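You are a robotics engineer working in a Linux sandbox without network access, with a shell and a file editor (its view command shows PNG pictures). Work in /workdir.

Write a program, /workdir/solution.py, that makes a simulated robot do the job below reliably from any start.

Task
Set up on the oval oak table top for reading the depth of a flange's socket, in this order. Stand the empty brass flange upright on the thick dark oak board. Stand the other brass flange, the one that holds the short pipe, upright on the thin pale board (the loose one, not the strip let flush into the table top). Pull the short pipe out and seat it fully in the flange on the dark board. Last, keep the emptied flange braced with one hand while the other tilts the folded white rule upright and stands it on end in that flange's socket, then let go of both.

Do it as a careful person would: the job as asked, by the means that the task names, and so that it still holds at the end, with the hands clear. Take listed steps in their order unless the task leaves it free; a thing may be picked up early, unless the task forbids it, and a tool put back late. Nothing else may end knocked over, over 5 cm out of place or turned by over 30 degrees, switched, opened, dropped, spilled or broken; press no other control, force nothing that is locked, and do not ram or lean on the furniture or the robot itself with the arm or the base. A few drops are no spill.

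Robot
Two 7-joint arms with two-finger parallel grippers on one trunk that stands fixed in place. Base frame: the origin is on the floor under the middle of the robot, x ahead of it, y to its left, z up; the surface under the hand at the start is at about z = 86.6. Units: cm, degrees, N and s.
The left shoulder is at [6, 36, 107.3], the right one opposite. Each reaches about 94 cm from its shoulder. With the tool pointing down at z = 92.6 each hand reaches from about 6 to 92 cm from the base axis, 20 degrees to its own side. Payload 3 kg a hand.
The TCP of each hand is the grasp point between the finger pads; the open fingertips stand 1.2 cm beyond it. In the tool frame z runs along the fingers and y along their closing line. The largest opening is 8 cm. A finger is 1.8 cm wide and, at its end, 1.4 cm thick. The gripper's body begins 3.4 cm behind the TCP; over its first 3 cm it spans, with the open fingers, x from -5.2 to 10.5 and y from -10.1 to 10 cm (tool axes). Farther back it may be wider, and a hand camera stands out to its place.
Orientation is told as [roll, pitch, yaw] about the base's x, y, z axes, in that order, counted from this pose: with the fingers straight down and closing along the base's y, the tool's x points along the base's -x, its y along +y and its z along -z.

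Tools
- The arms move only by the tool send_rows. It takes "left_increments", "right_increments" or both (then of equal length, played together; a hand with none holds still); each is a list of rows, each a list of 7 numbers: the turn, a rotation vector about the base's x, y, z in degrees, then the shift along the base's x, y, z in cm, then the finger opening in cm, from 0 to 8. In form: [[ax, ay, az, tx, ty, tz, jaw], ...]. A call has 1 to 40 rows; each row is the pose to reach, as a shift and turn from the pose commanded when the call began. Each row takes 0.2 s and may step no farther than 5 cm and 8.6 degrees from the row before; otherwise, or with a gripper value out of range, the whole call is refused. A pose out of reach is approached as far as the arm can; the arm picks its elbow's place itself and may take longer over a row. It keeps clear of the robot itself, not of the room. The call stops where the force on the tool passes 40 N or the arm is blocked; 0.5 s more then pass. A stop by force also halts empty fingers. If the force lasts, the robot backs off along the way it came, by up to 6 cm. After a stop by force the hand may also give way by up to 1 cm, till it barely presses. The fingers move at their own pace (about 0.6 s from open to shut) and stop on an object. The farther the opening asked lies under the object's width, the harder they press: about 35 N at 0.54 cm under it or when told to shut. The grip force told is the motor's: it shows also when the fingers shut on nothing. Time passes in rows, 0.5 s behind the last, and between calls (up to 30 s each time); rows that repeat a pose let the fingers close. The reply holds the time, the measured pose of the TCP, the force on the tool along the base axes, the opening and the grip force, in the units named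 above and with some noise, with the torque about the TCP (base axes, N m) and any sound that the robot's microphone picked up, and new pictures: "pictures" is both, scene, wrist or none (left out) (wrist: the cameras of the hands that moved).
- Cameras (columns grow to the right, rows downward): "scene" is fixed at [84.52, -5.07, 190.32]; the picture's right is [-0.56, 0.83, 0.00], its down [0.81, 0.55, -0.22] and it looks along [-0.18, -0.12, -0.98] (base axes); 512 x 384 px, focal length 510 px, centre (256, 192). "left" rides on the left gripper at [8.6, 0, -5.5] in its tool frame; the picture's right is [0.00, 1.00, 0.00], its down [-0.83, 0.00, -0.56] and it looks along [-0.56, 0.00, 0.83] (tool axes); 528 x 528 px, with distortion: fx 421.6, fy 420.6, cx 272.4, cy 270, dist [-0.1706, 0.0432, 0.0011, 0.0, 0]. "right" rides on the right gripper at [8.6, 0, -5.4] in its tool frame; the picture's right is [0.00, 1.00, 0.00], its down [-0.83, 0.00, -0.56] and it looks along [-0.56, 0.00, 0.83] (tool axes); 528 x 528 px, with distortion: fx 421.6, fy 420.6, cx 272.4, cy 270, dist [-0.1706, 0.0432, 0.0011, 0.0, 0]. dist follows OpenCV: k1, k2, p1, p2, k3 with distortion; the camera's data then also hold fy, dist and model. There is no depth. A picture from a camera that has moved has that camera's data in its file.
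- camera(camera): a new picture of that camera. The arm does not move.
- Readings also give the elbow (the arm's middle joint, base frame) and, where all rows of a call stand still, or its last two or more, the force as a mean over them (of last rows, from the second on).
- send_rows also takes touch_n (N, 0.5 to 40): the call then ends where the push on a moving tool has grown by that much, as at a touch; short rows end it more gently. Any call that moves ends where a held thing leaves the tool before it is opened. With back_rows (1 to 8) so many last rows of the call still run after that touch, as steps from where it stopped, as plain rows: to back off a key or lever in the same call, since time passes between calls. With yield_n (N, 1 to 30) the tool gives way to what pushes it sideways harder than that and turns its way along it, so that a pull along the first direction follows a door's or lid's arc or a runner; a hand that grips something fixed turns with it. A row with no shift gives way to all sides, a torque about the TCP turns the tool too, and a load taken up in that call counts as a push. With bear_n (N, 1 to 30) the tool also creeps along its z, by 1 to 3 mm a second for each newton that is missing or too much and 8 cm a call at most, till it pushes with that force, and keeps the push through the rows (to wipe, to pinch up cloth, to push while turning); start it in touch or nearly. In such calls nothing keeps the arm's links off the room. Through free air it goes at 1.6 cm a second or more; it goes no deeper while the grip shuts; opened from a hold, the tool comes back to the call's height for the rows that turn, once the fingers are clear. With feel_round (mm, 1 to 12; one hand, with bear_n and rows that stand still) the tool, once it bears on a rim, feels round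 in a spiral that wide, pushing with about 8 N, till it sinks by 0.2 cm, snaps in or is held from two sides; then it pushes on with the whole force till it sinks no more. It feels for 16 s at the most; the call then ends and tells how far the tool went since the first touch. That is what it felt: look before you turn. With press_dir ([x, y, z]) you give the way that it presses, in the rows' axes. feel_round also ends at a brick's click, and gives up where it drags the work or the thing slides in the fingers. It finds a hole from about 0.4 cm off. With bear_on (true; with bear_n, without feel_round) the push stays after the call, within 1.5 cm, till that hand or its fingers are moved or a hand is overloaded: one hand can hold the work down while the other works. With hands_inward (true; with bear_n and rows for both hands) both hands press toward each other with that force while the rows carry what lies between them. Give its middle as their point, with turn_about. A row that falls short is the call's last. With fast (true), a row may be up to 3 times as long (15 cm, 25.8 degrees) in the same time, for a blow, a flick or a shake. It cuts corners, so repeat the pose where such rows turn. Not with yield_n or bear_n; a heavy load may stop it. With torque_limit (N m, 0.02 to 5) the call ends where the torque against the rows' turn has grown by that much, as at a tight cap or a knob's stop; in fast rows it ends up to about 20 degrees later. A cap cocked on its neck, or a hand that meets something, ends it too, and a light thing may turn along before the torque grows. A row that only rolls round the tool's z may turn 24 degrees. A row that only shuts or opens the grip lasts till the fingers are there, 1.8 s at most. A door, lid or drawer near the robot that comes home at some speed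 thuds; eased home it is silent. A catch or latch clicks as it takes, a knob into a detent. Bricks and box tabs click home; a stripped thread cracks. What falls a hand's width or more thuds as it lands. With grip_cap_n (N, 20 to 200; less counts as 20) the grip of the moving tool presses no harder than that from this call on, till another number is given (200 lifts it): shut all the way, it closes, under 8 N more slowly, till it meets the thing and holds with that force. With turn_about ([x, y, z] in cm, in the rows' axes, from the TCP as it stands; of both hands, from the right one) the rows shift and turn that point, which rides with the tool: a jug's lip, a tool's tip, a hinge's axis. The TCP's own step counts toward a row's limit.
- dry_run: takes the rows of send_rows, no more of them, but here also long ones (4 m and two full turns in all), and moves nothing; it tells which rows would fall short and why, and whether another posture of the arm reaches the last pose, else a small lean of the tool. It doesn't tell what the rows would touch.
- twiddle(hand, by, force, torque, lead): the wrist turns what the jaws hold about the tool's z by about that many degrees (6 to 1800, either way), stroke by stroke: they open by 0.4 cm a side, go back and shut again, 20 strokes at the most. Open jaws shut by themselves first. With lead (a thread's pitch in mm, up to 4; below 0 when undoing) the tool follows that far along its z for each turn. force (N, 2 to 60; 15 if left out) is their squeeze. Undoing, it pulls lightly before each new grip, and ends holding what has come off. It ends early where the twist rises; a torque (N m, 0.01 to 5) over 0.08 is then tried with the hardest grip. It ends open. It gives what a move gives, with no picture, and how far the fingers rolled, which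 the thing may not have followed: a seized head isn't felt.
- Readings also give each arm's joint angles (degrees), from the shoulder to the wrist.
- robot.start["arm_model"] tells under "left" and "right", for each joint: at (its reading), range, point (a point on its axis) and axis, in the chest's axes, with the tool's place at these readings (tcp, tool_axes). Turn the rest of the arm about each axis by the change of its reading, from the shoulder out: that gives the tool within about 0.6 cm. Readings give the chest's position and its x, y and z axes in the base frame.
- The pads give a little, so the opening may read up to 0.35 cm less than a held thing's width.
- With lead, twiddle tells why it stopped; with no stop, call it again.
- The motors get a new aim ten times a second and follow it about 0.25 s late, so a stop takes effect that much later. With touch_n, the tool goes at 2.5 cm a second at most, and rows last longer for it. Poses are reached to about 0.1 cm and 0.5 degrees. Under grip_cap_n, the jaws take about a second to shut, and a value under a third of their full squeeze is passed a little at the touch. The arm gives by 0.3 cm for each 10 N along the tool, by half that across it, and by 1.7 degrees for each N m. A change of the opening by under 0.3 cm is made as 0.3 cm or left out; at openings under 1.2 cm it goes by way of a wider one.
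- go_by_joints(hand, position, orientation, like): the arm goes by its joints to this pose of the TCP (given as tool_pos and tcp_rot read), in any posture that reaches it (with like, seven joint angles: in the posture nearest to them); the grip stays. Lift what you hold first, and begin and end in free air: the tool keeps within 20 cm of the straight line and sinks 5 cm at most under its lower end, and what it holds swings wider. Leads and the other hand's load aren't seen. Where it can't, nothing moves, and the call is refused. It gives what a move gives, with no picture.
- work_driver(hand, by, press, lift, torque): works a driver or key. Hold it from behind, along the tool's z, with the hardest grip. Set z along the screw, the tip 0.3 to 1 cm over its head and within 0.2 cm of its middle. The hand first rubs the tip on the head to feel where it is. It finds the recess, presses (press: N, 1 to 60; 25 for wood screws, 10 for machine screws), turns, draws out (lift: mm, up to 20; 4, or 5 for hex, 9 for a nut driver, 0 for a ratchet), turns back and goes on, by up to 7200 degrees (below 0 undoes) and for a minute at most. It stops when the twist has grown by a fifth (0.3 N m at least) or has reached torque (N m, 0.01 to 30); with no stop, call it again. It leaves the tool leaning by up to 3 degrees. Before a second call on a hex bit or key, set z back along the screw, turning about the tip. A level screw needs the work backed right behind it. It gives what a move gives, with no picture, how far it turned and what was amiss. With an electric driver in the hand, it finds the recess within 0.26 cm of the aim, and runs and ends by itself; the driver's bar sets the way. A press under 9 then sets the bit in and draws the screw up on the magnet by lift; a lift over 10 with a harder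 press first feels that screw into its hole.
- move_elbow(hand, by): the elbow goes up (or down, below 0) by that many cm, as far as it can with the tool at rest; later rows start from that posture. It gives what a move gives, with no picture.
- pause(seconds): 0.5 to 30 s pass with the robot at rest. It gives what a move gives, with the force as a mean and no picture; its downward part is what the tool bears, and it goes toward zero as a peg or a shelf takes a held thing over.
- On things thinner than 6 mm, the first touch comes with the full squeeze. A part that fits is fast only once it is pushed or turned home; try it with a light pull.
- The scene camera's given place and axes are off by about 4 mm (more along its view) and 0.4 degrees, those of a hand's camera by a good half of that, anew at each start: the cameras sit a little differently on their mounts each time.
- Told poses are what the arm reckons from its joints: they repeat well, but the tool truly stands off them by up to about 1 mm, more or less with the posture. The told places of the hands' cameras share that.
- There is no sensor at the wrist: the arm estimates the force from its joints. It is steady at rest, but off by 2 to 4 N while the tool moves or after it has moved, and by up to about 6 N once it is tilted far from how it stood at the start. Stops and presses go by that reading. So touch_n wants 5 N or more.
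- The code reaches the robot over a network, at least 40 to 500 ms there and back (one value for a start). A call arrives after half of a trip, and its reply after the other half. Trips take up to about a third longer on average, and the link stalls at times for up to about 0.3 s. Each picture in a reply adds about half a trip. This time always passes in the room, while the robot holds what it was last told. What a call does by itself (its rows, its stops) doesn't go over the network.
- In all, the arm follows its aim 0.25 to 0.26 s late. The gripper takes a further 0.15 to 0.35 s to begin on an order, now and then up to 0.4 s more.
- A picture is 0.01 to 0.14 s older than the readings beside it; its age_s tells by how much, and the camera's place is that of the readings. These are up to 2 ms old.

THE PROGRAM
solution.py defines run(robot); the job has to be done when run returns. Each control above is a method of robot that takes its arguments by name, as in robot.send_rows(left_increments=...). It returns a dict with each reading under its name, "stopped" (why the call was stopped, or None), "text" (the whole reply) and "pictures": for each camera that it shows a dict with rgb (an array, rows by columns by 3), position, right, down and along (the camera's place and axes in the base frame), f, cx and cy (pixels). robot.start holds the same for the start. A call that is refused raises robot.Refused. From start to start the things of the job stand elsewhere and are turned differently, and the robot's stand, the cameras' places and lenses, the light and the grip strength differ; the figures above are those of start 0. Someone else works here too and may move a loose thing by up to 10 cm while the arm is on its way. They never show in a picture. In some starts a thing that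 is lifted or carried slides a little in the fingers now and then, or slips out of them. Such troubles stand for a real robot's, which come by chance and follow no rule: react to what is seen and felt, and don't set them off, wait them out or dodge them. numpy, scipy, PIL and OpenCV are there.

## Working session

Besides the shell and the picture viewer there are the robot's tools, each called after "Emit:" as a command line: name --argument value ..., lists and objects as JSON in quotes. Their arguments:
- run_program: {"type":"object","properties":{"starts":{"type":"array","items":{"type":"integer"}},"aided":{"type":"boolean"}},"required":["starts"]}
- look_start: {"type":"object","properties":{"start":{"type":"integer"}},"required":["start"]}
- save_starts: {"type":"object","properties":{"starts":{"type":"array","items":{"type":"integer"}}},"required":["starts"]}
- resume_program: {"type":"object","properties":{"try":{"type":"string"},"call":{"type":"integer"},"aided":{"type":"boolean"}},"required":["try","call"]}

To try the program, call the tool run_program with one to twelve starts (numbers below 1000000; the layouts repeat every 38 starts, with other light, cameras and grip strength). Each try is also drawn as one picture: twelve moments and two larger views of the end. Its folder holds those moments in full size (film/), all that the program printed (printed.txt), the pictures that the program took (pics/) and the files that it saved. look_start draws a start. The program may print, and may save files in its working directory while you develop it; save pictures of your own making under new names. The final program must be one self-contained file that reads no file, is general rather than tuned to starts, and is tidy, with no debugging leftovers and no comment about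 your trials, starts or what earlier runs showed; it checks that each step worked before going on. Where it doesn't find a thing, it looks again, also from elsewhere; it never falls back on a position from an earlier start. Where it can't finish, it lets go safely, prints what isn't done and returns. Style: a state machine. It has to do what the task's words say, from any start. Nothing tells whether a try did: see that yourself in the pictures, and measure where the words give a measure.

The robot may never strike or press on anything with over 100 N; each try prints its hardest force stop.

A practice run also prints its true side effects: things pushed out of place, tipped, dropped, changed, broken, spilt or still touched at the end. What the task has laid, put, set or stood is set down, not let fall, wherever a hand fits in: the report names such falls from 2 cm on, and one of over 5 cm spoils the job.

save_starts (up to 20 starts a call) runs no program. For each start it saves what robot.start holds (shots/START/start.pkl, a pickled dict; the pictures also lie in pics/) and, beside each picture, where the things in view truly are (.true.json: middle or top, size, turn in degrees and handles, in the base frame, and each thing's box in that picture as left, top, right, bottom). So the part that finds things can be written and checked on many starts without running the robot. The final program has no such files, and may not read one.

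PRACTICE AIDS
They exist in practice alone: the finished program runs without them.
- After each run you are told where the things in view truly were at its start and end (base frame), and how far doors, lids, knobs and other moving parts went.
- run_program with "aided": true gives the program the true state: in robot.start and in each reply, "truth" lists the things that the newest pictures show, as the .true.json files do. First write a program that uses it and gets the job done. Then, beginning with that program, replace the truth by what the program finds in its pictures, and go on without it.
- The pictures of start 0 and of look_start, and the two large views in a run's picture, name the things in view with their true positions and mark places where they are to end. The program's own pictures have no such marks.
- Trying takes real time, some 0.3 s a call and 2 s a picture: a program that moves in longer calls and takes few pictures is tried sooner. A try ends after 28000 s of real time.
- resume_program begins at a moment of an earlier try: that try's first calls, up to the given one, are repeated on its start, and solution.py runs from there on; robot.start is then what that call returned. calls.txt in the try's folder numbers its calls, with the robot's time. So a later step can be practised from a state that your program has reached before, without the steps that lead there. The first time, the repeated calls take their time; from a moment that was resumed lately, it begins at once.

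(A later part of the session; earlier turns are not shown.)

```bash
cd /workdir; ls; ls dev; wc -l dev/p*.py; cat build.sh
```

```text
build.sh
dev
final.py
montage.py
pics
runs
shots
solution.py
start0
truth.py
view
aided_eyes.py
base.py
e1.py
e2.py
e3.py
ed.py
hy.py
kin0.py
p1_geo.py
p2_arm.py
p3_plan.py
p4_vision.py
p4b_eyes.py
p5_body.py
p6_job.py
rp.py
sl.py
slides.py
sum.py
t1.py
t10.py
t11.py
t12.py
t13.py
t14.py
t15.py
t16.py
t17.py
t18.py
t19.py
t2.py
t20.py
t21.py
t22.py
t23.py
t24.py
t25.py
t26.py
t3.py
t4.py
t5.py
t6.py
t7.py
t8.py
t9.py
tail_aided.py
tail_dev.py
tr.sh
vt.py
zl.py
  244 dev/p1_geo.py
  132 dev/p2_arm.py
  313 dev/p3_plan.py
  203 dev/p4_vision.py
  496 dev/p4b_eyes.py
   94 dev/p5_body.py
  443 dev/p6_job.py
 1925 total
#!/bin/bash
cd /workdir/dev; cat p1_geo.py p2_arm.py p3_plan.py p4_vision.py p4b_eyes.py p5_body.py p6_job.py > ../final.py
if [ "$1" = dev ]; then (cat ../final.py; sed "s/@INJECT@/[$2]/; s/@OPTIONS@/$3/" tail_dev.py) > ../solution.py; else cp ../final.py ../solution.py; fi
python3 -c "import ast;ast.parse(open('/workdir/solution.py').read())"; wc -l ../final.py
```

```bash
cd /workdir; cat dev/p1_geo.py dev/p2_arm.py
```

```text
"""Set up two brass flanges, a short pipe and a folded rule for reading a socket's depth.

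A state machine drives the job. Things are found by fitting their edges in the pictures,
and every move is planned on a model of the arms before it is sent. Units: cm, degrees, N.
"""
import itertools
import math
from dataclasses import dataclass

import cv2
import numpy as np

# ---------------------------------------------------------------- the things of the job

SPARE, HOLDER, PIPE, RULE = "empty flange", "pipe flange", "short pipe", "folded rule"
DARK, PALE = "dark board", "pale board"
FLANGES, BOARDS = (SPARE, HOLDER), (DARK, PALE)

TABLE_Z = 90.4
PLATE_RADIUS, PLATE_HEIGHT = 5.95, 0.95
HUB_RADIUS, BORE_RADIUS, FLANGE_HEIGHT, SOCKET_DEPTH = 3.3, 2.55, 6.5, 5.62
PIPE_RADIUS, PIPE_BORE, PIPE_LENGTH = 2.4, 2.1, 11.7

# Half sizes. A thing's frame lies at its middle, with z up when it stands as the job wants it.
HALF = {
    SPARE: np.array([PLATE_RADIUS, PLATE_RADIUS, FLANGE_HEIGHT / 2]),
    HOLDER: np.array([PLATE_RADIUS, PLATE_RADIUS, FLANGE_HEIGHT / 2]),
    PIPE: np.array([PIPE_RADIUS, PIPE_RADIUS, PIPE_LENGTH / 2]),
    RULE: np.array([1.7, 0.85, 11.75]),
    DARK: np.array([10.0, 7.0, 1.9]),
    PALE: np.array([8.0, 5.0, 0.6]),
}

# Round things as stacked cylinders: (radius, foot, top).
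FLANGE_STACK = [(PLATE_RADIUS, -FLANGE_HEIGHT / 2, PLATE_HEIGHT - FLANGE_HEIGHT / 2),
                (HUB_RADIUS, -FLANGE_HEIGHT / 2, FLANGE_HEIGHT / 2)]
STACKS = {SPARE: FLANGE_STACK, HOLDER: FLANGE_STACK,
          PIPE: [(PIPE_RADIUS, -PIPE_LENGTH / 2, PIPE_LENGTH / 2)]}

# The steps in their order: what goes on or into what.
STEPS = [(SPARE, DARK), (HOLDER, PALE), (PIPE, SPARE), (RULE, HOLDER)]


# ---------------------------------------------------------------- geometry
# Poses are 4 x 4 matrices; all helpers also take stacks of them.

X, Y, Z = np.eye(3)
FINGERS_DOWN = np.diag([-1.0, 1.0, -1.0])


def dot(a, b):
    return np.einsum("...i,...i->...", a, b)


def length(v):
    return np.sqrt(dot(v, v))


def unit(v):
    return v / np.maximum(length(v), 1e-9)[..., None]


def rotation(vector):
    """Matrix of a rotation vector in degrees."""
    v = np.radians(np.asarray(vector, float))
    angle = length(v)[..., None, None]
    k = np.cross(np.eye(3), unit(v)[..., None, :])
    return np.eye(3) + np.sin(angle) * k + (1 - np.cos(angle)) * (k @ k)


def turn(axis, degrees):
    return rotation(np.asarray(degrees, float)[..., None] * axis)


def rotation_vector(R):
    v = np.stack([R[..., 2, 1] - R[..., 1, 2], R[..., 0, 2] - R[..., 2, 0],
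                  R[..., 1, 0] - R[..., 0, 1]], -1)
    angle = np.arctan2(length(v), np.trace(R, axis1=-2, axis2=-1) - 1)
    return unit(v) * np.degrees(angle)[..., None]


def pose(R=np.eye(3), p=np.zeros(3)):
    R, p = np.asarray(R, float), np.asarray(p, float)
    T = np.zeros(np.broadcast_shapes(R.shape[:-2], p.shape[:-1]) + (4, 4))
    T[..., :3, :3], T[..., :3, 3], T[..., 3, 3] = R, p, 1
    return T


def axes(T):
    return T[..., :3, :3]


def place(T):
    return T[..., :3, 3]


def inverse(T):
    R = axes(T).swapaxes(-1, -2)
    return pose(R, -np.einsum("...ij,...j->...i", R, place(T)))


def apply(T, points):
    return points @ axes(T).swapaxes(-1, -2) + place(T)[..., None, :]


def shifted(T, by):
    return pose(axes(T), place(T) + by)


def difference(A, B):
    """Rotation vector and shift that lead from pose A to pose B, in base axes."""
    return rotation_vector(axes(B) @ axes(A).swapaxes(-1, -2)), place(B) - place(A)


def tilt_of(T):
    return np.degrees(np.arccos(np.clip(T[..., 2, 2], -1, 1)))


def turn_between(a, b):
    """The shortest turn from one direction to another."""
    normal = np.cross(a, b)
    return turn(unit(normal + 1e-7 * X), np.degrees(np.arctan2(length(normal), dot(a, b))))


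def upright(T):
    return turn_between(T[:3, 2], Z) @ axes(T)


def leg(A, B, step, angle_step, eased=False):
    """Poses from A (left out) to B on a straight way, along a new axis before the matrices."""
    spin, shift = difference(A, B)
    steps = max(length(shift).max() / step, length(spin).max() / angle_step)
    count = max(1, math.ceil(steps * (1.3 if eased else 1)))
    u = np.arange(1, count + 1) / count
    if eased:
        u = u - 0.3 * np.sin(2 * np.pi * u) / (2 * np.pi)
    u = u[:, None]
    return pose(rotation(u * spin[..., None, :]) @ axes(A)[..., None, :, :],
                place(A)[..., None, :] + u * shift[..., None, :])


def legs(keys, step=3.0, angle_step=12.0):
    """A path through key poses, and for each of its poses the number of its leg."""
    parts = [leg(a, b, step, angle_step) for a, b in zip(keys, keys[1:])]
    numbers = np.concatenate([np.full(part.shape[-3], i) for i, part in enumerate(parts)])
    return np.concatenate(parts, -3), numbers


def tool_axes(heading, tilt, camera_up):
    """Fingers leaning by tilt from straight down toward heading, closing level."""
    return (turn(Z, heading) @ turn(Y, -np.asarray(tilt, float)) @ FINGERS_DOWN
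            @ turn(Z, 180.0 * np.asarray(camera_up)))


def from_told(position, angles):
    roll, pitch, yaw = angles
    return pose(turn(Z, yaw) @ turn(Y, pitch) @ turn(X, roll) @ FINGERS_DOWN, position)


def to_told(T):
    R = axes(T) @ FINGERS_DOWN
    angles = [math.atan2(R[2, 1], R[2, 2]), math.asin(np.clip(-R[2, 0], -1, 1)),
              math.atan2(R[1, 0], R[0, 0])]
    return place(T).tolist(), np.degrees(angles).tolist()


def ring(radius, z, count):
    a = np.arange(count) * 2 * np.pi / count
    return np.stack([radius * np.cos(a), radius * np.sin(a), np.full(count, z)], -1)


def grid(*values):
    return np.array(list(itertools.product(*values)), float)


def distance_to(name, T, points):
    """Signed distance from points to a thing that stands at T."""
    local = (points - place(T)) @ axes(T)
    if name not in STACKS:
        d = np.abs(local) - HALF[name]
        return length(np.maximum(d, 0)) + np.minimum(d.max(-1), 0)
    radial = np.hypot(local[..., 0], local[..., 1])
    best = np.inf
    for radius, foot, top in STACKS[name]:
        dr, dz = radial - radius, np.abs(local[..., 2] - (foot + top) / 2) - (top - foot) / 2
        d = np.hypot(np.maximum(dr, 0), np.maximum(dz, 0)) + np.minimum(np.maximum(dr, dz), 0)
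        best = np.minimum(best, d)
    return best


def skin(name):
    """Points over a thing's surface, in its own frame."""
    half = HALF[name]
    if name not in STACKS:
        return grid(*[np.linspace(-h, h, max(2, round(h * 0.8))) for h in half])
    points = [np.array([[0, 0, -half[2]], [0, 0, half[2]]])]
    for radius, foot, top in STACKS[name]:
        for z in np.linspace(foot, top, max(2, round((top - foot) / 3))):
            points.append(ring(radius, z, round(radius * 2.7)))
    return np.concatenate(points)


SKIN = {name: skin(name) for name in HALF}


def likest(name, T, like):
    """The same pose of a thing, with its frame as near to another as the thing's symmetry allows."""
    if name in STACKS:
        flip = -1 if name == PIPE and T[:3, 2] @ like[:3, 2] < 0 else 1
        return pose(turn_between(like[:3, 2], flip * T[:3, 2]) @ axes(like), place(T))
    frames = axes(T) * np.array([(1, 1, 1), (1, -1, -1), (-1, 1, -1), (-1, -1, 1)])[:, None]
    return pose(frames[np.argmax((frames * axes(like)).sum((1, 2)))], place(T))


def displacement(name, A, B):
    """How far any part of a thing moves between two poses."""
    return length(apply(likest(name, B, A), SKIN[name]) - apply(A, SKIN[name])).max()


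def seat(name, base, base_pose):
    """Pose of a thing that stands on a board or on the floor of a flange's socket."""
    level = HALF[base][2] - (SOCKET_DEPTH if base in STACKS else 0)
    return base_pose @ pose(p=(level + HALF[name][2]) * Z)


def foot_of(name, T):
    """Middle of a thing's lower end."""
    return place(T) - HALF[name][2] * T[:3, 2] * np.sign(T[2, 2])


def in_socket(name, T, flange_pose):
    """Whether a thing's lower end lies inside a flange's socket."""
    x, y, z = apply(inverse(flange_pose), foot_of(name, T)[None])[0]
    return math.hypot(x, y) < BORE_RADIUS and abs(z) < FLANGE_HEIGHT / 2 and abs(T[2, 2]) > 0.7


def stands_on(name, T, base, base_pose):
    """Whether a thing stands upright, well on a board or right down in a flange's socket."""
    foot = apply(inverse(seat(name, base, base_pose)), foot_of(name, T)[None])[0]
    x, y, z = np.abs(foot + HALF[name][2] * Z)
    if base in FLANGES:
        lean = min(tilt_of(T), 180 - tilt_of(T))
        return math.hypot(x, y) < 1.5 and z < (1.5 if name == RULE else 0.5) and lean < 8
    return x < HALF[base][0] - 4.5 and y < HALF[base][1] - 3.2 and z < 0.5 and tilt_of(T) < 3


# ---------------------------------------------------------------- model of an arm

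# The right hand as balls (x, y, z, radius) in its tool frame; the left one is its mirror image.
HAND_BALLS = np.array(
    [(0, y, z, 1.85) for y in np.linspace(-8.4, 8.4, 9) for z in (-5.25, -7.4, -9.5)]
    + [(x, y, -3.9, 0.5) for x in (-0.95, 0.95) for y in (-9, -1.5, 0, 1.5, 9)]
    + [(-4, y, z, 1.6) for y in (-0.6, 0.6) for z in (-5.6, -7)]
    + [(4.5, 0, -8.7, 0.9), (6.5, 0, -7.9, 0.9), (9.4, 0, -6.5, 2.05)]
    + [(-1.2, -6.5, -13, 2.5), (1.2, -6.5, -13, 2.5), (0, 7.5, -11.5, 1.6)]
    + [(0, 0, -13.6, 5.0), (0, 0, -17.5, 4.7), (0, 0, -21.5, 4.8), (0, 0, -25, 5.0)])
# A finger as balls (x, y beyond the pad's face, z, radius).
FINGER_BALLS = np.array([(-0.3, 0.7, 0.55, 0.75), (0.3, 0.7, 0.55, 0.75),
                         (0, 1.2, -1.2, 1.0), (0, 1.7, -2.8, 1.15)])
# The forearm as balls (back from the wrist, to the side of its bracket, radius).
FOREARM_BALLS = np.array([(0, -0.5, 5.5), (0, 4, 5.4), (0, 8, 5.4), (7, 9, 4.0), (13, 8, 3.8),
                          (19, 4.5, 5.5), (25, 0, 6.0), (31, 0, 6.2)])
FINGERS, BULK = slice(2 * len(FINGER_BALLS)), slice(2 * len(FINGER_BALLS), None)
LEVER = 20.0          # weighs a turn against a shift in the inverse kinematics
STRAIGHT_ELBOW = 30.0
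ARM_LENGTH, WRIST_BACK, WRIST_ASIDE = 71.9, 20.7, 8.8


class Arm:
    """Kinematics and bulk of one arm, for whole stacks of postures at once."""

    def __init__(self, side, start):
        model = start["arm_model"][side]
        chest = np.array(start["chest position"])
        self.side = side
        self.mirror = 1.0 if side == "right" else -1.0
        self.at = np.array(model["at"])
        self.low, self.high = np.array(model["range"]).T
        self.low[3] = STRAIGHT_ELBOW
        self.points = np.array(model["point"]) + chest
        self.axes = unit(np.array(model["axis"]))
        self.crosses = np.cross(np.eye(3), self.axes[:, None, :])
        u, _, v = np.linalg.svd(np.array(model["tool_axes"]).T)
        self.tool = pose(u @ v, np.array(model["tcp"]) + chest)
        self.shoulder = self.points[0]

    def chain(self, q):
        """Tool poses, and a point and the direction of each joint's axis."""
        angle = np.radians(q - self.at)[..., None, None]
        turns = (np.eye(3) + np.sin(angle) * self.crosses
                 + (1 - np.cos(angle)) * (self.crosses @ self.crosses))
        R, t = np.broadcast_to(np.eye(3), q.shape[:-1] + (3, 3)), 0.0
        points, directions = [], []
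        for j in range(7):
            points.append(R @ self.points[j] + t)
            directions.append(R @ self.axes[j])
            R = R @ turns[..., j, :, :]
            t = points[-1] - R @ self.points[j]
        return pose(R, t) @ self.tool, np.stack(points, -2), np.stack(directions, -2)

    def nudge(self, q, goal):
        """One least-motion step toward a tool pose, as the arm's own control makes it."""
        tool, points, directions = self.chain(q)
        spin, shift = difference(tool, goal)
        error = np.concatenate([shift, LEVER * np.radians(spin)], -1)
        J = np.concatenate([np.cross(directions, place(tool)[..., None, :] - points),
                            LEVER * directions], -1)
        step = J @ np.linalg.solve(J.swapaxes(-1, -2) @ J + np.eye(6), error[..., None])
        step = np.degrees(step[..., 0])
        step *= np.minimum(1, 25 / np.maximum(np.abs(step).max(-1, keepdims=True), 1e-9))
        return q + step, length(error)

    def solve(self, goals):
        """Different postures that reach the goals, and for each the index of its goal."""
        seeds = np.array([(-0.4 * swivel, 25, swivel, 85, roll, 40, 0)
                          for swivel in (-50, 0, 50) for roll in (-110, 0, 110)], float)
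        index = np.repeat(np.arange(len(goals)), len(seeds))
        q = np.tile(seeds, (len(goals), 1))
        q[:, 0] += self.mirror * self.heading_to(place(goals[index]))
        for _ in range(30):
            q, error = self.nudge(q, goals[index])
            q[:, :6] = np.clip(q[:, :6], self.low[:6] + 3, self.high[:6] - 3)
        q[:, 6] = (q[:, 6] - self.low[6]) % 360 + self.low[6]
        good = (error < 0.05) & np.isfinite(self.strain(q))
        q, index = q[good], index[good]
        _, first = np.unique(np.c_[index, np.round(q[:, [2, 4]] / 25)], axis=0, return_index=True)
        return q[first], index[first]

    def track(self, q, path):
        """Postures along tool paths, and the worst strain on each (infinite if it falls short)."""
        postures, worst = [], self.strain(q)
        for k in range(path.shape[-3]):
            before = q
            for _ in range(2):
                q, error = self.nudge(q, path[..., k, :, :])
            lost = (error > 1.2) | (np.abs(q - before).max(-1) > 28)
            worst = np.where(lost, np.inf, np.maximum(worst, self.strain(q)))
            postures.append(q)
        return np.stack(postures, -2), worst

    def strain(self, q):
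        """Cost of a posture: high near a joint's limit or with the elbow swung far round."""
        margin = np.minimum(q - self.low, self.high - q)
        cost = 6 * (np.clip(1 - margin / 22, 0, 1) ** 2).sum(-1) + 0.6 * (q[..., 2] / 60) ** 2
        return np.where(margin.min(-1) < 2, np.inf, cost)

    def stretch(self, tool):
        """A quick cost for tool poses near the end of the arm's reach; infinite beyond it."""
        d = self.shoulder - place(tool) + WRIST_BACK * tool[..., :3, 2]
        along = np.einsum("...i,...i->...", d, tool[..., :3, 2])
        across = np.sqrt(np.maximum(length(d) ** 2 - along ** 2, 0)) - WRIST_ASIDE
        spare = ARM_LENGTH - np.hypot(along, across)
        return np.where(spare < 0.05, np.inf, 3 * np.clip(1 - spare / 2.5, 0, 1) ** 2)

    def heading_to(self, point):
        d = point - self.shoulder
        return np.degrees(np.arctan2(d[..., 1], d[..., 0]))

    def hand_balls(self, jaw):
        """Fingers first, then the rest of the hand, in the tool frame."""
        finger = FINGER_BALLS + [0, jaw / 2, 0, 0]
        return np.concatenate([finger, finger * [1, -1, 1, 1], HAND_BALLS * [1, self.mirror, 1, 1]])

    def balls(self, q, jaw):
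        """Centres and radii of the balls that fill the whole arm."""
        tool, points, directions = self.chain(q)
        hand = self.hand_balls(jaw)
        upper, elbow, wrist = points[..., 2:3, :], points[..., 3:4, :], points[..., 4:5, :]
        back, aside, radii = FOREARM_BALLS.T
        forearm = wrist + self.mirror * (aside[:, None] * directions[..., 5:6, :]
                                         - back[:, None] * directions[..., 4:5, :])
        hinge = 4.5 * directions[..., 3:4, :]
        rest = [elbow + hinge, elbow - hinge, upper, (2 * upper + self.shoulder) / 3,
                (upper + 2 * self.shoulder) / 3]
        return (np.concatenate([apply(tool, hand[:, :3]), forearm] + rest, -2),
                np.concatenate([hand[:, 3], radii, np.full(len(rest), 7.0)]))
```

```bash
cd /workdir; cat dev/p3_plan.py
```

```text
# ---------------------------------------------------------------- planning

BACK_OFF = 11.0       # the hand comes and goes along its fingers, over this distance
PERCH_Z = 116.0       # height from which the arm changes its posture
HEADROOM = 2.6        # a carried thing passes this far over others, in case it slides
TIGHTEST = 0.45       # least gap between the robot and a thing that it does not grasp
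ARM_GAP = 1.5         # least gap between the two arms
BLOCK = 8000          # points that are checked at a time
UPSIDE_DOWN = pose(turn(Y, 180.0))


class Trouble(Exception):
    """A step did not go as planned."""


class Room:
    """What a moving arm has to keep clear of: the table, the things and the other arm.

    The other arm may be elsewhere at first, and come to its place during a carry.
    """

    def __init__(self, things, other_arm, other_at_first=None):
        self.things = list(things)
        self.other_arm, self.other_at_first = other_arm, other_at_first or other_arm

    def without(self, *names):
        things = [thing for thing in self.things if thing[0] not in names]
        return Room(things, self.other_arm, self.other_at_first)

    def at_first(self):
        return Room(self.things, self.other_at_first)

    def gap_along(self, early, centres, radii=0.0, arm_gap=ARM_GAP):
        """Smallest gap on each path, which passes so many poses before the other arm comes."""
        return np.minimum(self.at_first().gap(centres[:, :early], radii, arm_gap).min(-1),
                          self.gap(centres[:, early - 1:], radii, arm_gap).min(-1))

    def gap(self, centres, radii=0.0, arm_gap=ARM_GAP):
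        """Smallest gap of each set of balls; gaps over a few centimetres are not exact."""
        points = centres.reshape(-1, 3)
        radii = np.broadcast_to(radii, centres.shape[:-1]).ravel()
        gaps = [self.gaps(points[i:i + BLOCK], radii[i:i + BLOCK], arm_gap)
                for i in range(0, len(points) + 1, BLOCK)]
        return np.concatenate(gaps).reshape(centres.shape[:-1]).min(-1)

    def gaps(self, points, radii, arm_gap):
        under = points[:, 2] - radii
        gaps = under - TABLE_Z
        for name, T in self.things:
            near = under < apply(T, SKIN[name])[:, 2].max() + 4
            gaps[near] = np.minimum(gaps[near], distance_to(name, T, points[near]) - radii[near])
        others, sizes = self.other_arm
        reach = radii[:, None] + 9
        near = ((points > others.min(0) - reach) & (points < others.max(0) + reach)).all(-1)
        squares = dot(points[near], points[near])[:, None] + dot(others, others) - 2 * points[near] @ others.T
        apart = (np.sqrt(np.maximum(squares, 0)) - sizes).min(1) - radii[near]
        gaps[near] = np.minimum(gaps[near], apart - arm_gap + TIGHTEST)
        return gaps


def crowding(gap):
    """Cost of passing something with this gap."""
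    return np.where(gap < TIGHTEST, np.inf, 1.2 * np.clip(2.5 - gap, 0, None) ** 2)


@dataclass
class Grips:
    """Ways to hold one thing: the tool's pose in the thing's frame, with a cost for each."""
    tool: np.ndarray
    cost: np.ndarray
    width: float
    jaw: float

    @classmethod
    def of(cls, table, cost, width, jaw):
        """From rows of heading, tilt, camera up, height, and set-back from the thing's axis."""
        heading, tilt, camera_up, height, back = table.T
        p = height[:, None] * Z - back[:, None] * (turn(Z, heading) @ X)
        return cls(pose(tool_axes(heading, tilt, camera_up), p), cost, width, jaw)


HEADINGS = np.arange(-180, 180, 15)


def flange_grips(with_pipe):
    """By the hub; a pipe in it leaves room only for a hand that comes from the side."""
    top = FLANGE_HEIGHT / 2
    if with_pipe:
        table = grid(HEADINGS, (58, 64, 70), (1,), (top - 1.3, top - 1.9), (0.55,))
        cost = np.abs(table[:, 1] - 64) / 10 + (table[:, 3] - top + 1.9)
    else:
        shapes = [(0, 2.5, 0), (15, 2.4, 0.05), (30, 2.2, 0.15), (42, 1.9, 0.3), (54, 1.9, 0.45),
                  (66, 1.9, 0.55)]
        table = np.array([(heading, tilt, up, top - depth, back) for heading in HEADINGS
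                          for tilt, depth, back in shapes for up in (0, 1)])
        cost = table[:, 1] / 30 + 0.7 * table[:, 2]
    return Grips.of(table, cost, 2 * HUB_RADIUS, 8.0)


def brace_grips():
    """By the hub with a nearly level hand, which leaves the space over the socket free."""
    table = grid(HEADINGS, (76, 81, 86), (1,), (FLANGE_HEIGHT / 2 - 1.3,), (0.65,))
    return Grips.of(table, np.abs(table[:, 1] - 82) / 8, 2 * HUB_RADIUS, 8.0)


def pipe_grips():
    """By the upper end, or by the side nearer to the middle."""
    shapes = [(0, 2.6, 0), (15, 2.5, 0.05), (28, 2.3, 0.15), (40, 2.0, 0.25), (52, 2.0, 0.4),
              (64, 3.6, 0.5), (76, 3.8, 0.3), (90, 3.8, 0.2)]
    table = np.array([(heading, tilt, up, PIPE_LENGTH / 2 - depth, back) for heading in HEADINGS
                      for tilt, depth, back in shapes for up in (0, 1)])
    return Grips.of(table, table[:, 1] / 25 + 1.5 * table[:, 2], 2 * PIPE_RADIUS, 7.5)


def rule_grips(flat):
    """Across the rule, a little above its middle; across its width only if it lies flat."""
    headings, backs = ((90, 270), (0.7, 0.95)) if flat else ((0, 180), (0.3, 0.7))
    table = grid(headings, (66, 76, 88), (0, 1), (1.0, 3.0, 5.0, 7.0), backs)
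    cost = (table[:, 1] - 66) / 25 + 0.5 * table[:, 2] + 0.06 * table[:, 3] ** 2 + table[:, 4]
    width = 2 * HALF[RULE][0 if flat else 1]
    return Grips.of(table, cost, width, width + 2.4)


def touches(name, T):
    """Fingertips just over a flange's plate, over the lying rule, or astride the lying pipe."""
    if name in FLANGES:
        headings, tilts, top, back, jaw = HEADINGS, (33, 40, 47, 54), PLATE_HEIGHT - FLANGE_HEIGHT / 2, 5.3, 0.0
    elif name == RULE:
        headings, tilts, top, back, jaw = HEADINGS, (0, 18, 33, 47), HALF[RULE][:2] @ np.abs(T[2, :2]), 0.0, 0.0
    else:
        along = math.degrees(math.atan2(T[1, 2], T[0, 2]))
        headings, tilts, top, back, jaw = (along, along + 180), (0, 12, 24, 36, 48), 2.0, 0.0, 2.6
    table = grid(headings, tilts, (0, 1), (top + 2.0,), (back,))
    grips = Grips.of(table, table[:, 1] / 30, 0.0, jaw)
    grips.tool = pose(axes(T).T) @ grips.tool
    return grips


@dataclass
class Reach:
    """One way to take hold of a thing."""
    thing: np.ndarray     # its pose, with z toward the end that is to be on top
    grip: np.ndarray
    posture: np.ndarray   # at the grip
    perch: np.ndarray     # the posture to come down from
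    cost: float


def way_out(tool):
    """Key poses from a grip back along the fingers and up to the perch."""
    back = tool @ pose(p=-BACK_OFF * Z)
    rise = np.maximum(PERCH_Z - place(back)[..., 2], 1.0)
    return [tool, back, shifted(back, rise[..., None] * Z)]


def find_reaches(arm, room, name, T, grips):
    """All ways in which the arm gets to a grip on a thing, the cheapest first."""
    tools = T @ grips.tool
    hand = arm.hand_balls(grips.jaw)
    centres, radii = apply(tools, hand[:, :3]), hand[:, 3]
    others = room.without(name)
    own = (distance_to(name, T, centres) - radii)[:, BULK].min(-1)
    tips = others.gap(centres[:, FINGERS], radii[FINGERS])
    aside = (np.degrees(np.arctan2(tools[:, 1, 2], tools[:, 0, 2]))
             - arm.heading_to(place(T)) + 180) % 360 - 180
    backward = (np.abs(aside) > 125) & (tools[:, 2, 2] > -0.8)
    usable = np.flatnonzero((own > 0.15) & (tips > 0.15) & ~backward)
    if not len(usable):
        return []
    q, index = arm.solve(tools[usable])
    index = usable[index]
    if not len(q):
        return []
    path, _ = legs(way_out(tools[index]))
    postures, strain = arm.track(q, path)
    centres, radii = arm.balls(np.concatenate([q[:, None], postures], 1), grips.jaw)
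    cost = grips.cost[index] + strain + crowding(others.gap(centres[..., BULK, :], radii[BULK]).min(-1))
    cost[others.gap(centres[..., FINGERS, :], radii[FINGERS]).min(-1) < 0.15] = np.inf
    return [Reach(T, grips.tool[index[i]], q[i], postures[i, -1], cost[i])
            for i in np.argsort(cost) if np.isfinite(cost[i])]


def find_routes(room, name, T, goal, rise, lift, yaws, inland):
    """Ways for a thing alone from T to a standing place: lift, three legs across, and down.

    It is turned upright on the middle leg. `lift` frees it from where it is, and `rise` is the
    height over the goal from which it goes down. Returns key poses and a cost for each route.
    """
    lying = tilt_of(T) > 45
    heights = (0.0, 2.5, 5.0, 8.0, 12.0)
    steps = (-16, -8, 0, 8, 16) if lying else (-10, 0, 10)
    yaw, dx, dy, extra = grid(yaws if lying else (0,), steps, steps, heights).T
    start = place(T) + lift
    hover = goal + rise * Z
    bow = np.stack([dx, dy, 0 * dx], -1)

    def keys_of(yaw, bow, extra):
        low = (start[2] if lying else max(start[2], hover[2])) + extra
        high = np.maximum(low, hover[2] + (extra / 2 if lying else 0))
        points = [start + 0 * bow, (2 * start + hover) / 3 + bow, (start + 2 * hover) / 3 + bow,
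                  hover + 0 * bow]
        keys = [T + 0 * pose(p=bow), shifted(T, lift + 0 * bow)]
        for k, point in enumerate(points):
            point[:, 2] = low if k < 2 else high
            keys.append(pose(turn(Z, yaw * k / 3) @ (axes(T) if k < 2 else upright(T)), point))
        return keys + [pose(axes(keys[-1]), goal)]

    keys = keys_of(yaw, bow, extra)
    path, numbers = legs(keys[2:-1], 4.0, 20.0)
    gap = room.gap_along(sum(numbers == 0), apply(path, SKIN[name]), arm_gap=0.0)
    travel = sum(length(place(b) - place(a)) for a, b in zip(keys, keys[1:]))
    astray = length((place(keys[3]) + place(keys[4]))[:, :2] / 2 - inland[:2])
    cost = 0.05 * travel + 0.2 * extra + (0.05 * astray if lying else 0) + 1.5 * np.clip(2.4 - gap, 0, None) ** 2
    cost[gap < 1.2] = np.inf
    best = [i for value in np.unique(yaw)
            for i in np.argsort(np.where(yaw == value, cost, np.inf))[:3] if yaw[i] == value]
    best = np.array([i for i in best if np.isfinite(cost[i])], int)
    yaw = yaw[best]
    if not lying:
        best, yaw = np.repeat(best, len(yaws)), np.tile(yaws, len(best))
    return np.stack(keys_of(yaw, bow[best], extra[best]), 1), cost[best] + np.abs(yaw) / 150


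def find_pulls(room, name, T, shoulder, ground):
    """Free ways over the table that bring a thing nearer and clear of its neighbours.

    `ground` are places known to lie well on the table. Returns key poses and a cost for each way.
    """
    heading, distance = grid(HEADINGS, (4,) if name in FLANGES else (4, 8, 13, 20)).T
    ends = shifted(T, distance[:, None] * (turn(Z, heading) @ X))
    path = np.concatenate([T + 0 * ends[:, None], leg(T, ends, 1.0, 1.0)], 1)
    gap = np.min([distance_to(*thing, apply(path, SKIN[name])) for thing in room.things], axis=(0, -1))
    far = length((place(path) - shoulder)[..., :2])
    astray = length((place(path)[..., None, :] - ground)[..., :2]).min(-1)
    awkward = 0.5 * np.maximum(far - 66, 0) + np.maximum(5 - gap, 0) + 1.5 * np.maximum(astray - 3.5, 0)
    gain = awkward[:, 0] - awkward[:, -1] - 0.1 * distance
    good = (gain > 0.3) & (gap.min(1) > np.minimum(gap[:, 0] - 0.15, 1.2))
    return path[good][:, [0, -1]], -2 * gain[good]


@dataclass
class Carry:
    """A reach together with the route on which the thing is then carried."""
    reach: Reach
    keys: np.ndarray      # the thing's key poses, from where it is to where it is to stand
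    cost: float


def find_carry(arm, room, reaches, routes, jaw):
    """The cheapest pair of a reach and a route that the arm can follow and withdraw from."""
    keys, route_cost = routes
    if not len(reaches) or not len(keys):
        return None
    grips = np.array([reach.grip for reach in reaches])
    r, k = grid(range(len(reaches)), range(len(keys))).astype(int).T
    last = keys[k, -1] @ grips[r]
    aside = (np.degrees(np.arctan2(last[:, 1, 2], last[:, 0, 2]))
             - arm.heading_to(place(last)) + 180) % 360 - 180
    hand = arm.hand_balls(jaw)[BULK]
    prior = (np.array([reach.cost for reach in reaches])[r] + route_cost[k]
             + (aside / 90) ** 2 * (1 + last[:, 2, 2]) + arm.stretch(keys[k, -2] @ grips[r]))
    prior[room.gap(apply(last, hand[:, :3]), hand[:, 3]) < TIGHTEST] = np.inf
    order = [i for i in np.argsort(prior)[:9000] if np.isfinite(prior[i])]
    best = None
    for first in range(0, len(order), 300):
        chunk = np.array(order[first:first + 300])
        if best and best.cost < prior[chunk[0]] + 1.0 + first / 600:
            break
        things, held = keys[k[chunk]], grips[r[chunk]]
        carried, numbers = legs(list(things.swapaxes(0, 1)))
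        leaving, _ = legs(way_out(things[:, -1] @ held)[:2])
        path = np.concatenate([carried @ held[:, None], leaving], 1)
        postures, strain = arm.track(np.array([reaches[i].posture for i in r[chunk]]), path)
        cost = prior[chunk] + strain
        good = np.flatnonzero(np.isfinite(cost))
        if not len(good):
            continue
        centres, radii = arm.balls(postures[good], jaw)
        cost = cost[good] + crowding(room.gap_along(sum(numbers <= 2), centres[..., BULK, :], radii[BULK]))
        i = np.argmin(cost)
        if np.isfinite(cost[i]) and (best is None or cost[i] < best.cost):
            best = Carry(reaches[r[chunk[good[i]]]], things[good[i]], cost[i])
    return best


def find_way(arm, room, start, goal, jaw):
    """Postures that lead through free air to a goal, if need be with the arm drawn up or aside."""
    swing, raising, bend = grid((0, -12, -30, 12), (0, -8, -18, -32), (0, 12, -12, 28)).T
    detours = np.zeros((len(swing), 7))
    detours[:, 0], detours[:, 1], detours[:, 3] = swing, raising, bend
    ways = np.stack([start + 0 * detours, start + detours, goal + detours, goal + 0 * detours], 1)
    q = np.concatenate([np.linspace(ways[:, k], ways[:, k + 1], count, axis=1)
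                        for k, count in enumerate((7, 26, 7))], 1)
    gaps = room.gap(*arm.balls(q, jaw))
    wanted = min(3.0, gaps[0, 0] - 0.2, gaps[0, -1] - 0.2)
    clear = (gaps.min(1) >= wanted) & np.isfinite(arm.strain(ways[:, 1:3])).all(1)
    clear[0] = gaps[0].min() >= wanted
    if not clear.any():
        raise Trouble(f"no clear way for the {arm.side} arm")
    return ways[np.argmin(np.where(clear, length(detours), np.inf)), 1:]


def find_seat(room, name, base, base_pose):
    """Where a thing is to stand: in the middle of its base, or beside that to clear its neighbours."""
    middle = seat(name, base, base_pose)
    if base in FLANGES:
        return place(middle)
    offsets = grid(np.linspace(-2.4, 2.4, 25), np.linspace(-1.0, 1.0, 9), (0,))
    places = apply(middle, offsets)
    gap = room.without(base).gap(places[:, None] + SKIN[name])
    return places[np.argmin(length(offsets * [1, 2, 0]) + 12 * np.clip(0.8 - gap, 0, None))]
```

```bash
cd /workdir; cat dev/p4_vision.py
```

```text
# ---------------------------------------------------------------- outlines of the things

STRETCH = (np.arange(4) + 0.5) / 4      # where a short stretch of an edge is sampled


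def straight_edge(start, end, a, b, pieces, rounding=0.0, crease=True):
    """Samples of an edge between faces with the normals a and b.

    A crease also shows where both faces are in view; other edges only as a silhouette.
    """
    u = (np.arange(pieces)[:, None] + STRETCH)[..., None] / pieces
    return start + u * (end - start), a, b, rounding, crease, np.inf


def round_edge(radius, z, outward, upward, pieces, rounding, crease=False, narrow=np.inf):
    """Samples of a rim; a narrow end face next to it blurs it in coarse pictures."""
    radial = turn(Z, (np.arange(pieces)[:, None] + STRETCH) * 360 / pieces) @ X
    points = (radius - outward * rounding) * radial + (z - upward * rounding) * Z
    return points, outward * radial, upward * Z, rounding, crease, narrow


def flanks(radius, foot, top, pieces):
    """The sides of a cylinder, as four edges along its axis that are rounded by its radius."""
    return [straight_edge(foot * Z, top * Z, a, np.cross(Z, a), pieces, radius, False) for a in (X, Y, -X, -Y)]


def box_edges(half, piece, fewest):
    edges = []
    for along, a, b in ((X, Y, Z), (Y, Z, X), (Z, X, Y)):
        reach = along * half * 0.94
        for i, j in grid((-1, 1), (-1, 1)):
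            middle = (i * a + j * b) * half
            pieces = max(fewest, round(2 * length(reach) / piece))
            edges.append(straight_edge(middle - reach, middle + reach, i * a, j * b, pieces))
    return edges


class Outline:
    """All edges of a thing in its own frame, as stretches by samples."""

    def __init__(self, edges):
        def gather(field, *shape):
            return np.concatenate([np.broadcast_to(edge[field], edge[0].shape[:2] + shape) for edge in edges])

        self.points, self.a, self.b = (gather(field, 3) for field in (0, 1, 2))
        self.rounding, self.crease, self.narrow = (gather(field) for field in (3, 4, 5))
        self.tangent = np.cross(self.a, self.b)

    def seen_from(self, eye, T, step):
        """Points on the edges, directions across them, and whether they show at this step size."""
        ray = (eye - place(T)) @ axes(T) - self.points
        end_on = np.abs(dot(unit(ray), self.tangent)) > 0.88
        ray -= dot(ray, self.tangent)[..., None] * self.tangent
        sine = np.minimum(self.rounding / (length(ray) + 1e-6), 0.9)[..., None]
        ray = unit(ray)
        across = np.cross(self.tangent, ray)
        a, b, middle = dot(ray, self.a), dot(ray, self.b), unit(self.a + self.b)
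        grazing = sine * ray + np.sqrt(1 - sine ** 2) * np.sign(dot(across, middle))[..., None] * across
        silhouette = a * b < 0
        points = self.points + self.rounding[..., None] * np.where(silhouette[..., None], grazing, middle)
        shown = (silhouette | (self.crease & (a > 0) & (b > 0))) & ((b < 0) | (self.narrow > 12 * step))
        return apply(T, points), across @ axes(T).T, shown & ~end_on


FLANGE_OUTLINE = Outline(
    [round_edge(PLATE_RADIUS, -FLANGE_HEIGHT / 2, 1, -1, 14, 0.12),
     round_edge(PLATE_RADIUS - 0.03, PLATE_HEIGHT - FLANGE_HEIGHT / 2, 1, 1, 14, 0.45),
     round_edge(HUB_RADIUS, FLANGE_HEIGHT / 2, 1, 1, 10, 0.3, narrow=HUB_RADIUS - BORE_RADIUS),
     round_edge(BORE_RADIUS, FLANGE_HEIGHT / 2, -1, 1, 10, 0.12, crease=True)]
    + flanks(HUB_RADIUS - 0.02, -1.2, FLANGE_HEIGHT / 2 - 0.4, 2))
PIPE_OUTLINE = Outline(
    [round_edge(PIPE_RADIUS, end * PIPE_LENGTH / 2, 1, end, 8, 0.03, narrow=0.2) for end in (-1, 1)]
    + [round_edge(PIPE_BORE, end * PIPE_LENGTH / 2, -1, end, 8, 0.03, crease=True) for end in (-1, 1)]
    + flanks(PIPE_RADIUS, -PIPE_LENGTH / 2, PIPE_LENGTH / 2, 5))
OUTLINES = {SPARE: FLANGE_OUTLINE, HOLDER: FLANGE_OUTLINE, PIPE: PIPE_OUTLINE,
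            RULE: Outline(box_edges(HALF[RULE], 3.2, 2)),
            DARK: Outline(box_edges(HALF[DARK], 3.5, 1)),
            PALE: Outline(box_edges(HALF[PALE], 3.0, 1))}


def distance_along(name, T, eye, rays, shrink):
    """How far rays from the eye go before they enter a thing; infinite if they miss it."""
    origin, rays = (eye - place(T)) @ axes(T), rays @ axes(T) + 1e-9

    def slabs(low, high):
        a, b = (low + shrink - origin) / rays, (high - shrink - origin) / rays
        return np.minimum(a, b), np.maximum(a, b)

    if name not in STACKS:
        enter, leave = slabs(-HALF[name], HALF[name])
        spans = [(enter.max(-1), leave.min(-1))]
    else:
        spans, square = [], dot(rays[..., :2], rays[..., :2])
        closest = -(rays[..., :2] @ origin[:2]) / square
        for radius, foot, top in STACKS[name]:
            chord = closest ** 2 - (origin[:2] @ origin[:2] - (radius - shrink) ** 2) / square
            chord = np.sqrt(np.maximum(chord, 0))
            enter, leave = slabs(foot, top)
            spans.append((np.maximum(enter[..., 2], closest - chord),
                          np.minimum(leave[..., 2], closest + chord)))
    return np.min([np.where((0 < enter) & (enter < leave), enter, np.inf) for enter, leave in spans], 0)


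# ---------------------------------------------------------------- one picture

# From the logarithms of red, green and blue to lightness, warmth and greenness.
CHANNELS = np.array([[1 / 3, 1 / 3, 1 / 3], [1.2, 0, -1.2], [-1, 2, -1]], np.float32)
COARSE = 4            # pixels to a cell of the map of what is covered


class View:
    """A picture, with its camera and with the balls of the arms that may hide things in it."""

    def __init__(self, camera, picture, balls):
        self.camera, self.balls = camera, balls
        self.told = pose(np.transpose([picture[key] for key in ("right", "down", "along")]), picture["position"])
        self.pose = self.told
        self.focal = np.array([picture["f"], picture.get("fy", picture["f"])])
        self.centre = np.array([picture["cx"], picture["cy"]])
        self.distortion = np.array(picture.get("dist", np.zeros(5)), float)
        self.colours = np.log(picture["rgb"].astype(np.float32) + 25) @ CHANNELS.T
        self.clipped = picture["rgb"].max(-1) > 248
        self.size = np.array(self.colours.shape[1::-1])
        self.blurs = {}

    @property
    def eye(self):
        return place(self.pose)

    def project(self, points):
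        """Pixels of points, and whether they lie in the picture."""
        x, y, z = np.moveaxis((points - self.eye) @ axes(self.pose), -1, 0)
        x, y = x / np.maximum(z, 1), y / np.maximum(z, 1)
        k1, k2, p1, p2, k3 = self.distortion
        r2 = x * x + y * y
        scale = 1 + r2 * (k1 + r2 * (k2 + r2 * k3)) + 2 * (p1 * y + p2 * x)
        pixels = np.stack([x * scale + p2 * r2, y * scale + p1 * r2], -1) * self.focal + self.centre - 0.5
        inside = (z > 1) & ((pixels > 1) & (pixels < self.size - 2)).all(-1)
        return np.where(inside[..., None], pixels, 0), inside

    def pixel_size(self, points):
        return length(points - self.eye) / self.focal[0]

    def sample(self, pixels, blur):
        level = round(2 * math.log2(max(blur, 0.6)))
        if level not in self.blurs:
            self.blurs[level] = cv2.GaussianBlur(self.colours, (0, 0), 2 ** (level / 2))
        rows = pixels.reshape(len(pixels), -1, 2).astype(np.float32)
        return cv2.remap(self.blurs[level], rows, None, cv2.INTER_LINEAR).reshape(*pixels.shape[:-1], 3)

    def free_range(self, rays, things, shrink):
        """How far rays go before they meet an arm or one of the things."""
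        centres, radii = self.balls[0] - self.eye, self.balls[1] + 0.5
        along = rays @ centres.T
        hit = (along > 1) & (dot(centres, centres) - along ** 2 < radii ** 2) & (length(centres) > radii + 1)
        ranges = [np.where(hit, along - radii, np.inf).min(-1)]
        return np.min(ranges + [distance_along(name, T, self.eye, rays, shrink) for name, T in things], 0)

    def cover(self, things):
        """A coarse map of how far the view is free."""
        cells = np.stack(np.meshgrid(*[np.arange(COARSE / 2, size, COARSE) for size in self.size]), -1)
        flat = ((cells - self.centre) / self.focal).reshape(-1, 1, 2)
        flat = cv2.undistortPoints(flat, np.eye(3), self.distortion)
        rays = unit(np.c_[flat[:, 0], np.ones(len(flat))]) @ axes(self.pose).T
        return self.free_range(rays, things, -0.2).reshape(cells.shape[:2])

    def edge_profiles(self, name, T, things, step, reach):
        """Strength of the picture's edges across each visible stretch of a thing's outline.

        Returns each stretch's middle and direction across, its offsets in cm, and the strengths.
        """
        points, across, shown = OUTLINES[name].seen_from(self.eye, T, max(step, 0.7 * self.pixel_size(place(T))))
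        rays = points - self.eye
        shown &= self.free_range(unit(rays), things, 0.22) > length(rays) - 0.4
        steps = np.maximum(step, 0.7 * self.pixel_size(points.mean(1)))
        offsets = steps[:, None] * np.arange(-reach - 1, reach + 2)
        pixels, inside = self.project(points[:, :, None] + offsets[:, None, :, None] * across[:, :, None])
        shown &= inside.all(-1)
        keep = shown.sum(1) >= 3
        if not keep.any():
            return None
        share = shown[keep] / shown[keep].sum(1, keepdims=True)
        blur = 0.8 * np.median(steps[keep] / self.pixel_size(points[keep].mean(1)))
        colours = np.einsum("gs,gsoc->goc", share, self.sample(pixels[keep], blur))
        middles, across = (np.einsum("gs,gsc->gc", share, v[keep]) for v in (points, across))
        return middles, unit(across), offsets[keep, 1:-1], length(colours[:, 2:] - colours[:, :-2])

    def spots(self, points, things, shrink, slack=0.0, blur=0.7):
        """Colours at points, and whether they are in view."""
        pixels, shown = self.project(points)
        rays = points - self.eye
        shown &= self.free_range(unit(rays), things, shrink) > length(rays) - slack
        return self.sample(pixels, blur), shown

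    def pipe_mouth(self, T, things):
        """For each spot in view in the pipe's near opening, whether it is dark."""
        end = np.sign((self.eye - place(T)) @ T[:3, 2])
        points = apply(T, ring(0.6 * PIPE_BORE, end * PIPE_LENGTH / 2, 6))
        colours, shown = self.spots(points, things, 0.22, slack=0.8)
        shown &= end * unit(self.eye - points) @ T[:3, 2] > 0.35
        return ((colours[:, 0] < 4.8) & (colours[:, 1] < 0.6))[shown]
```

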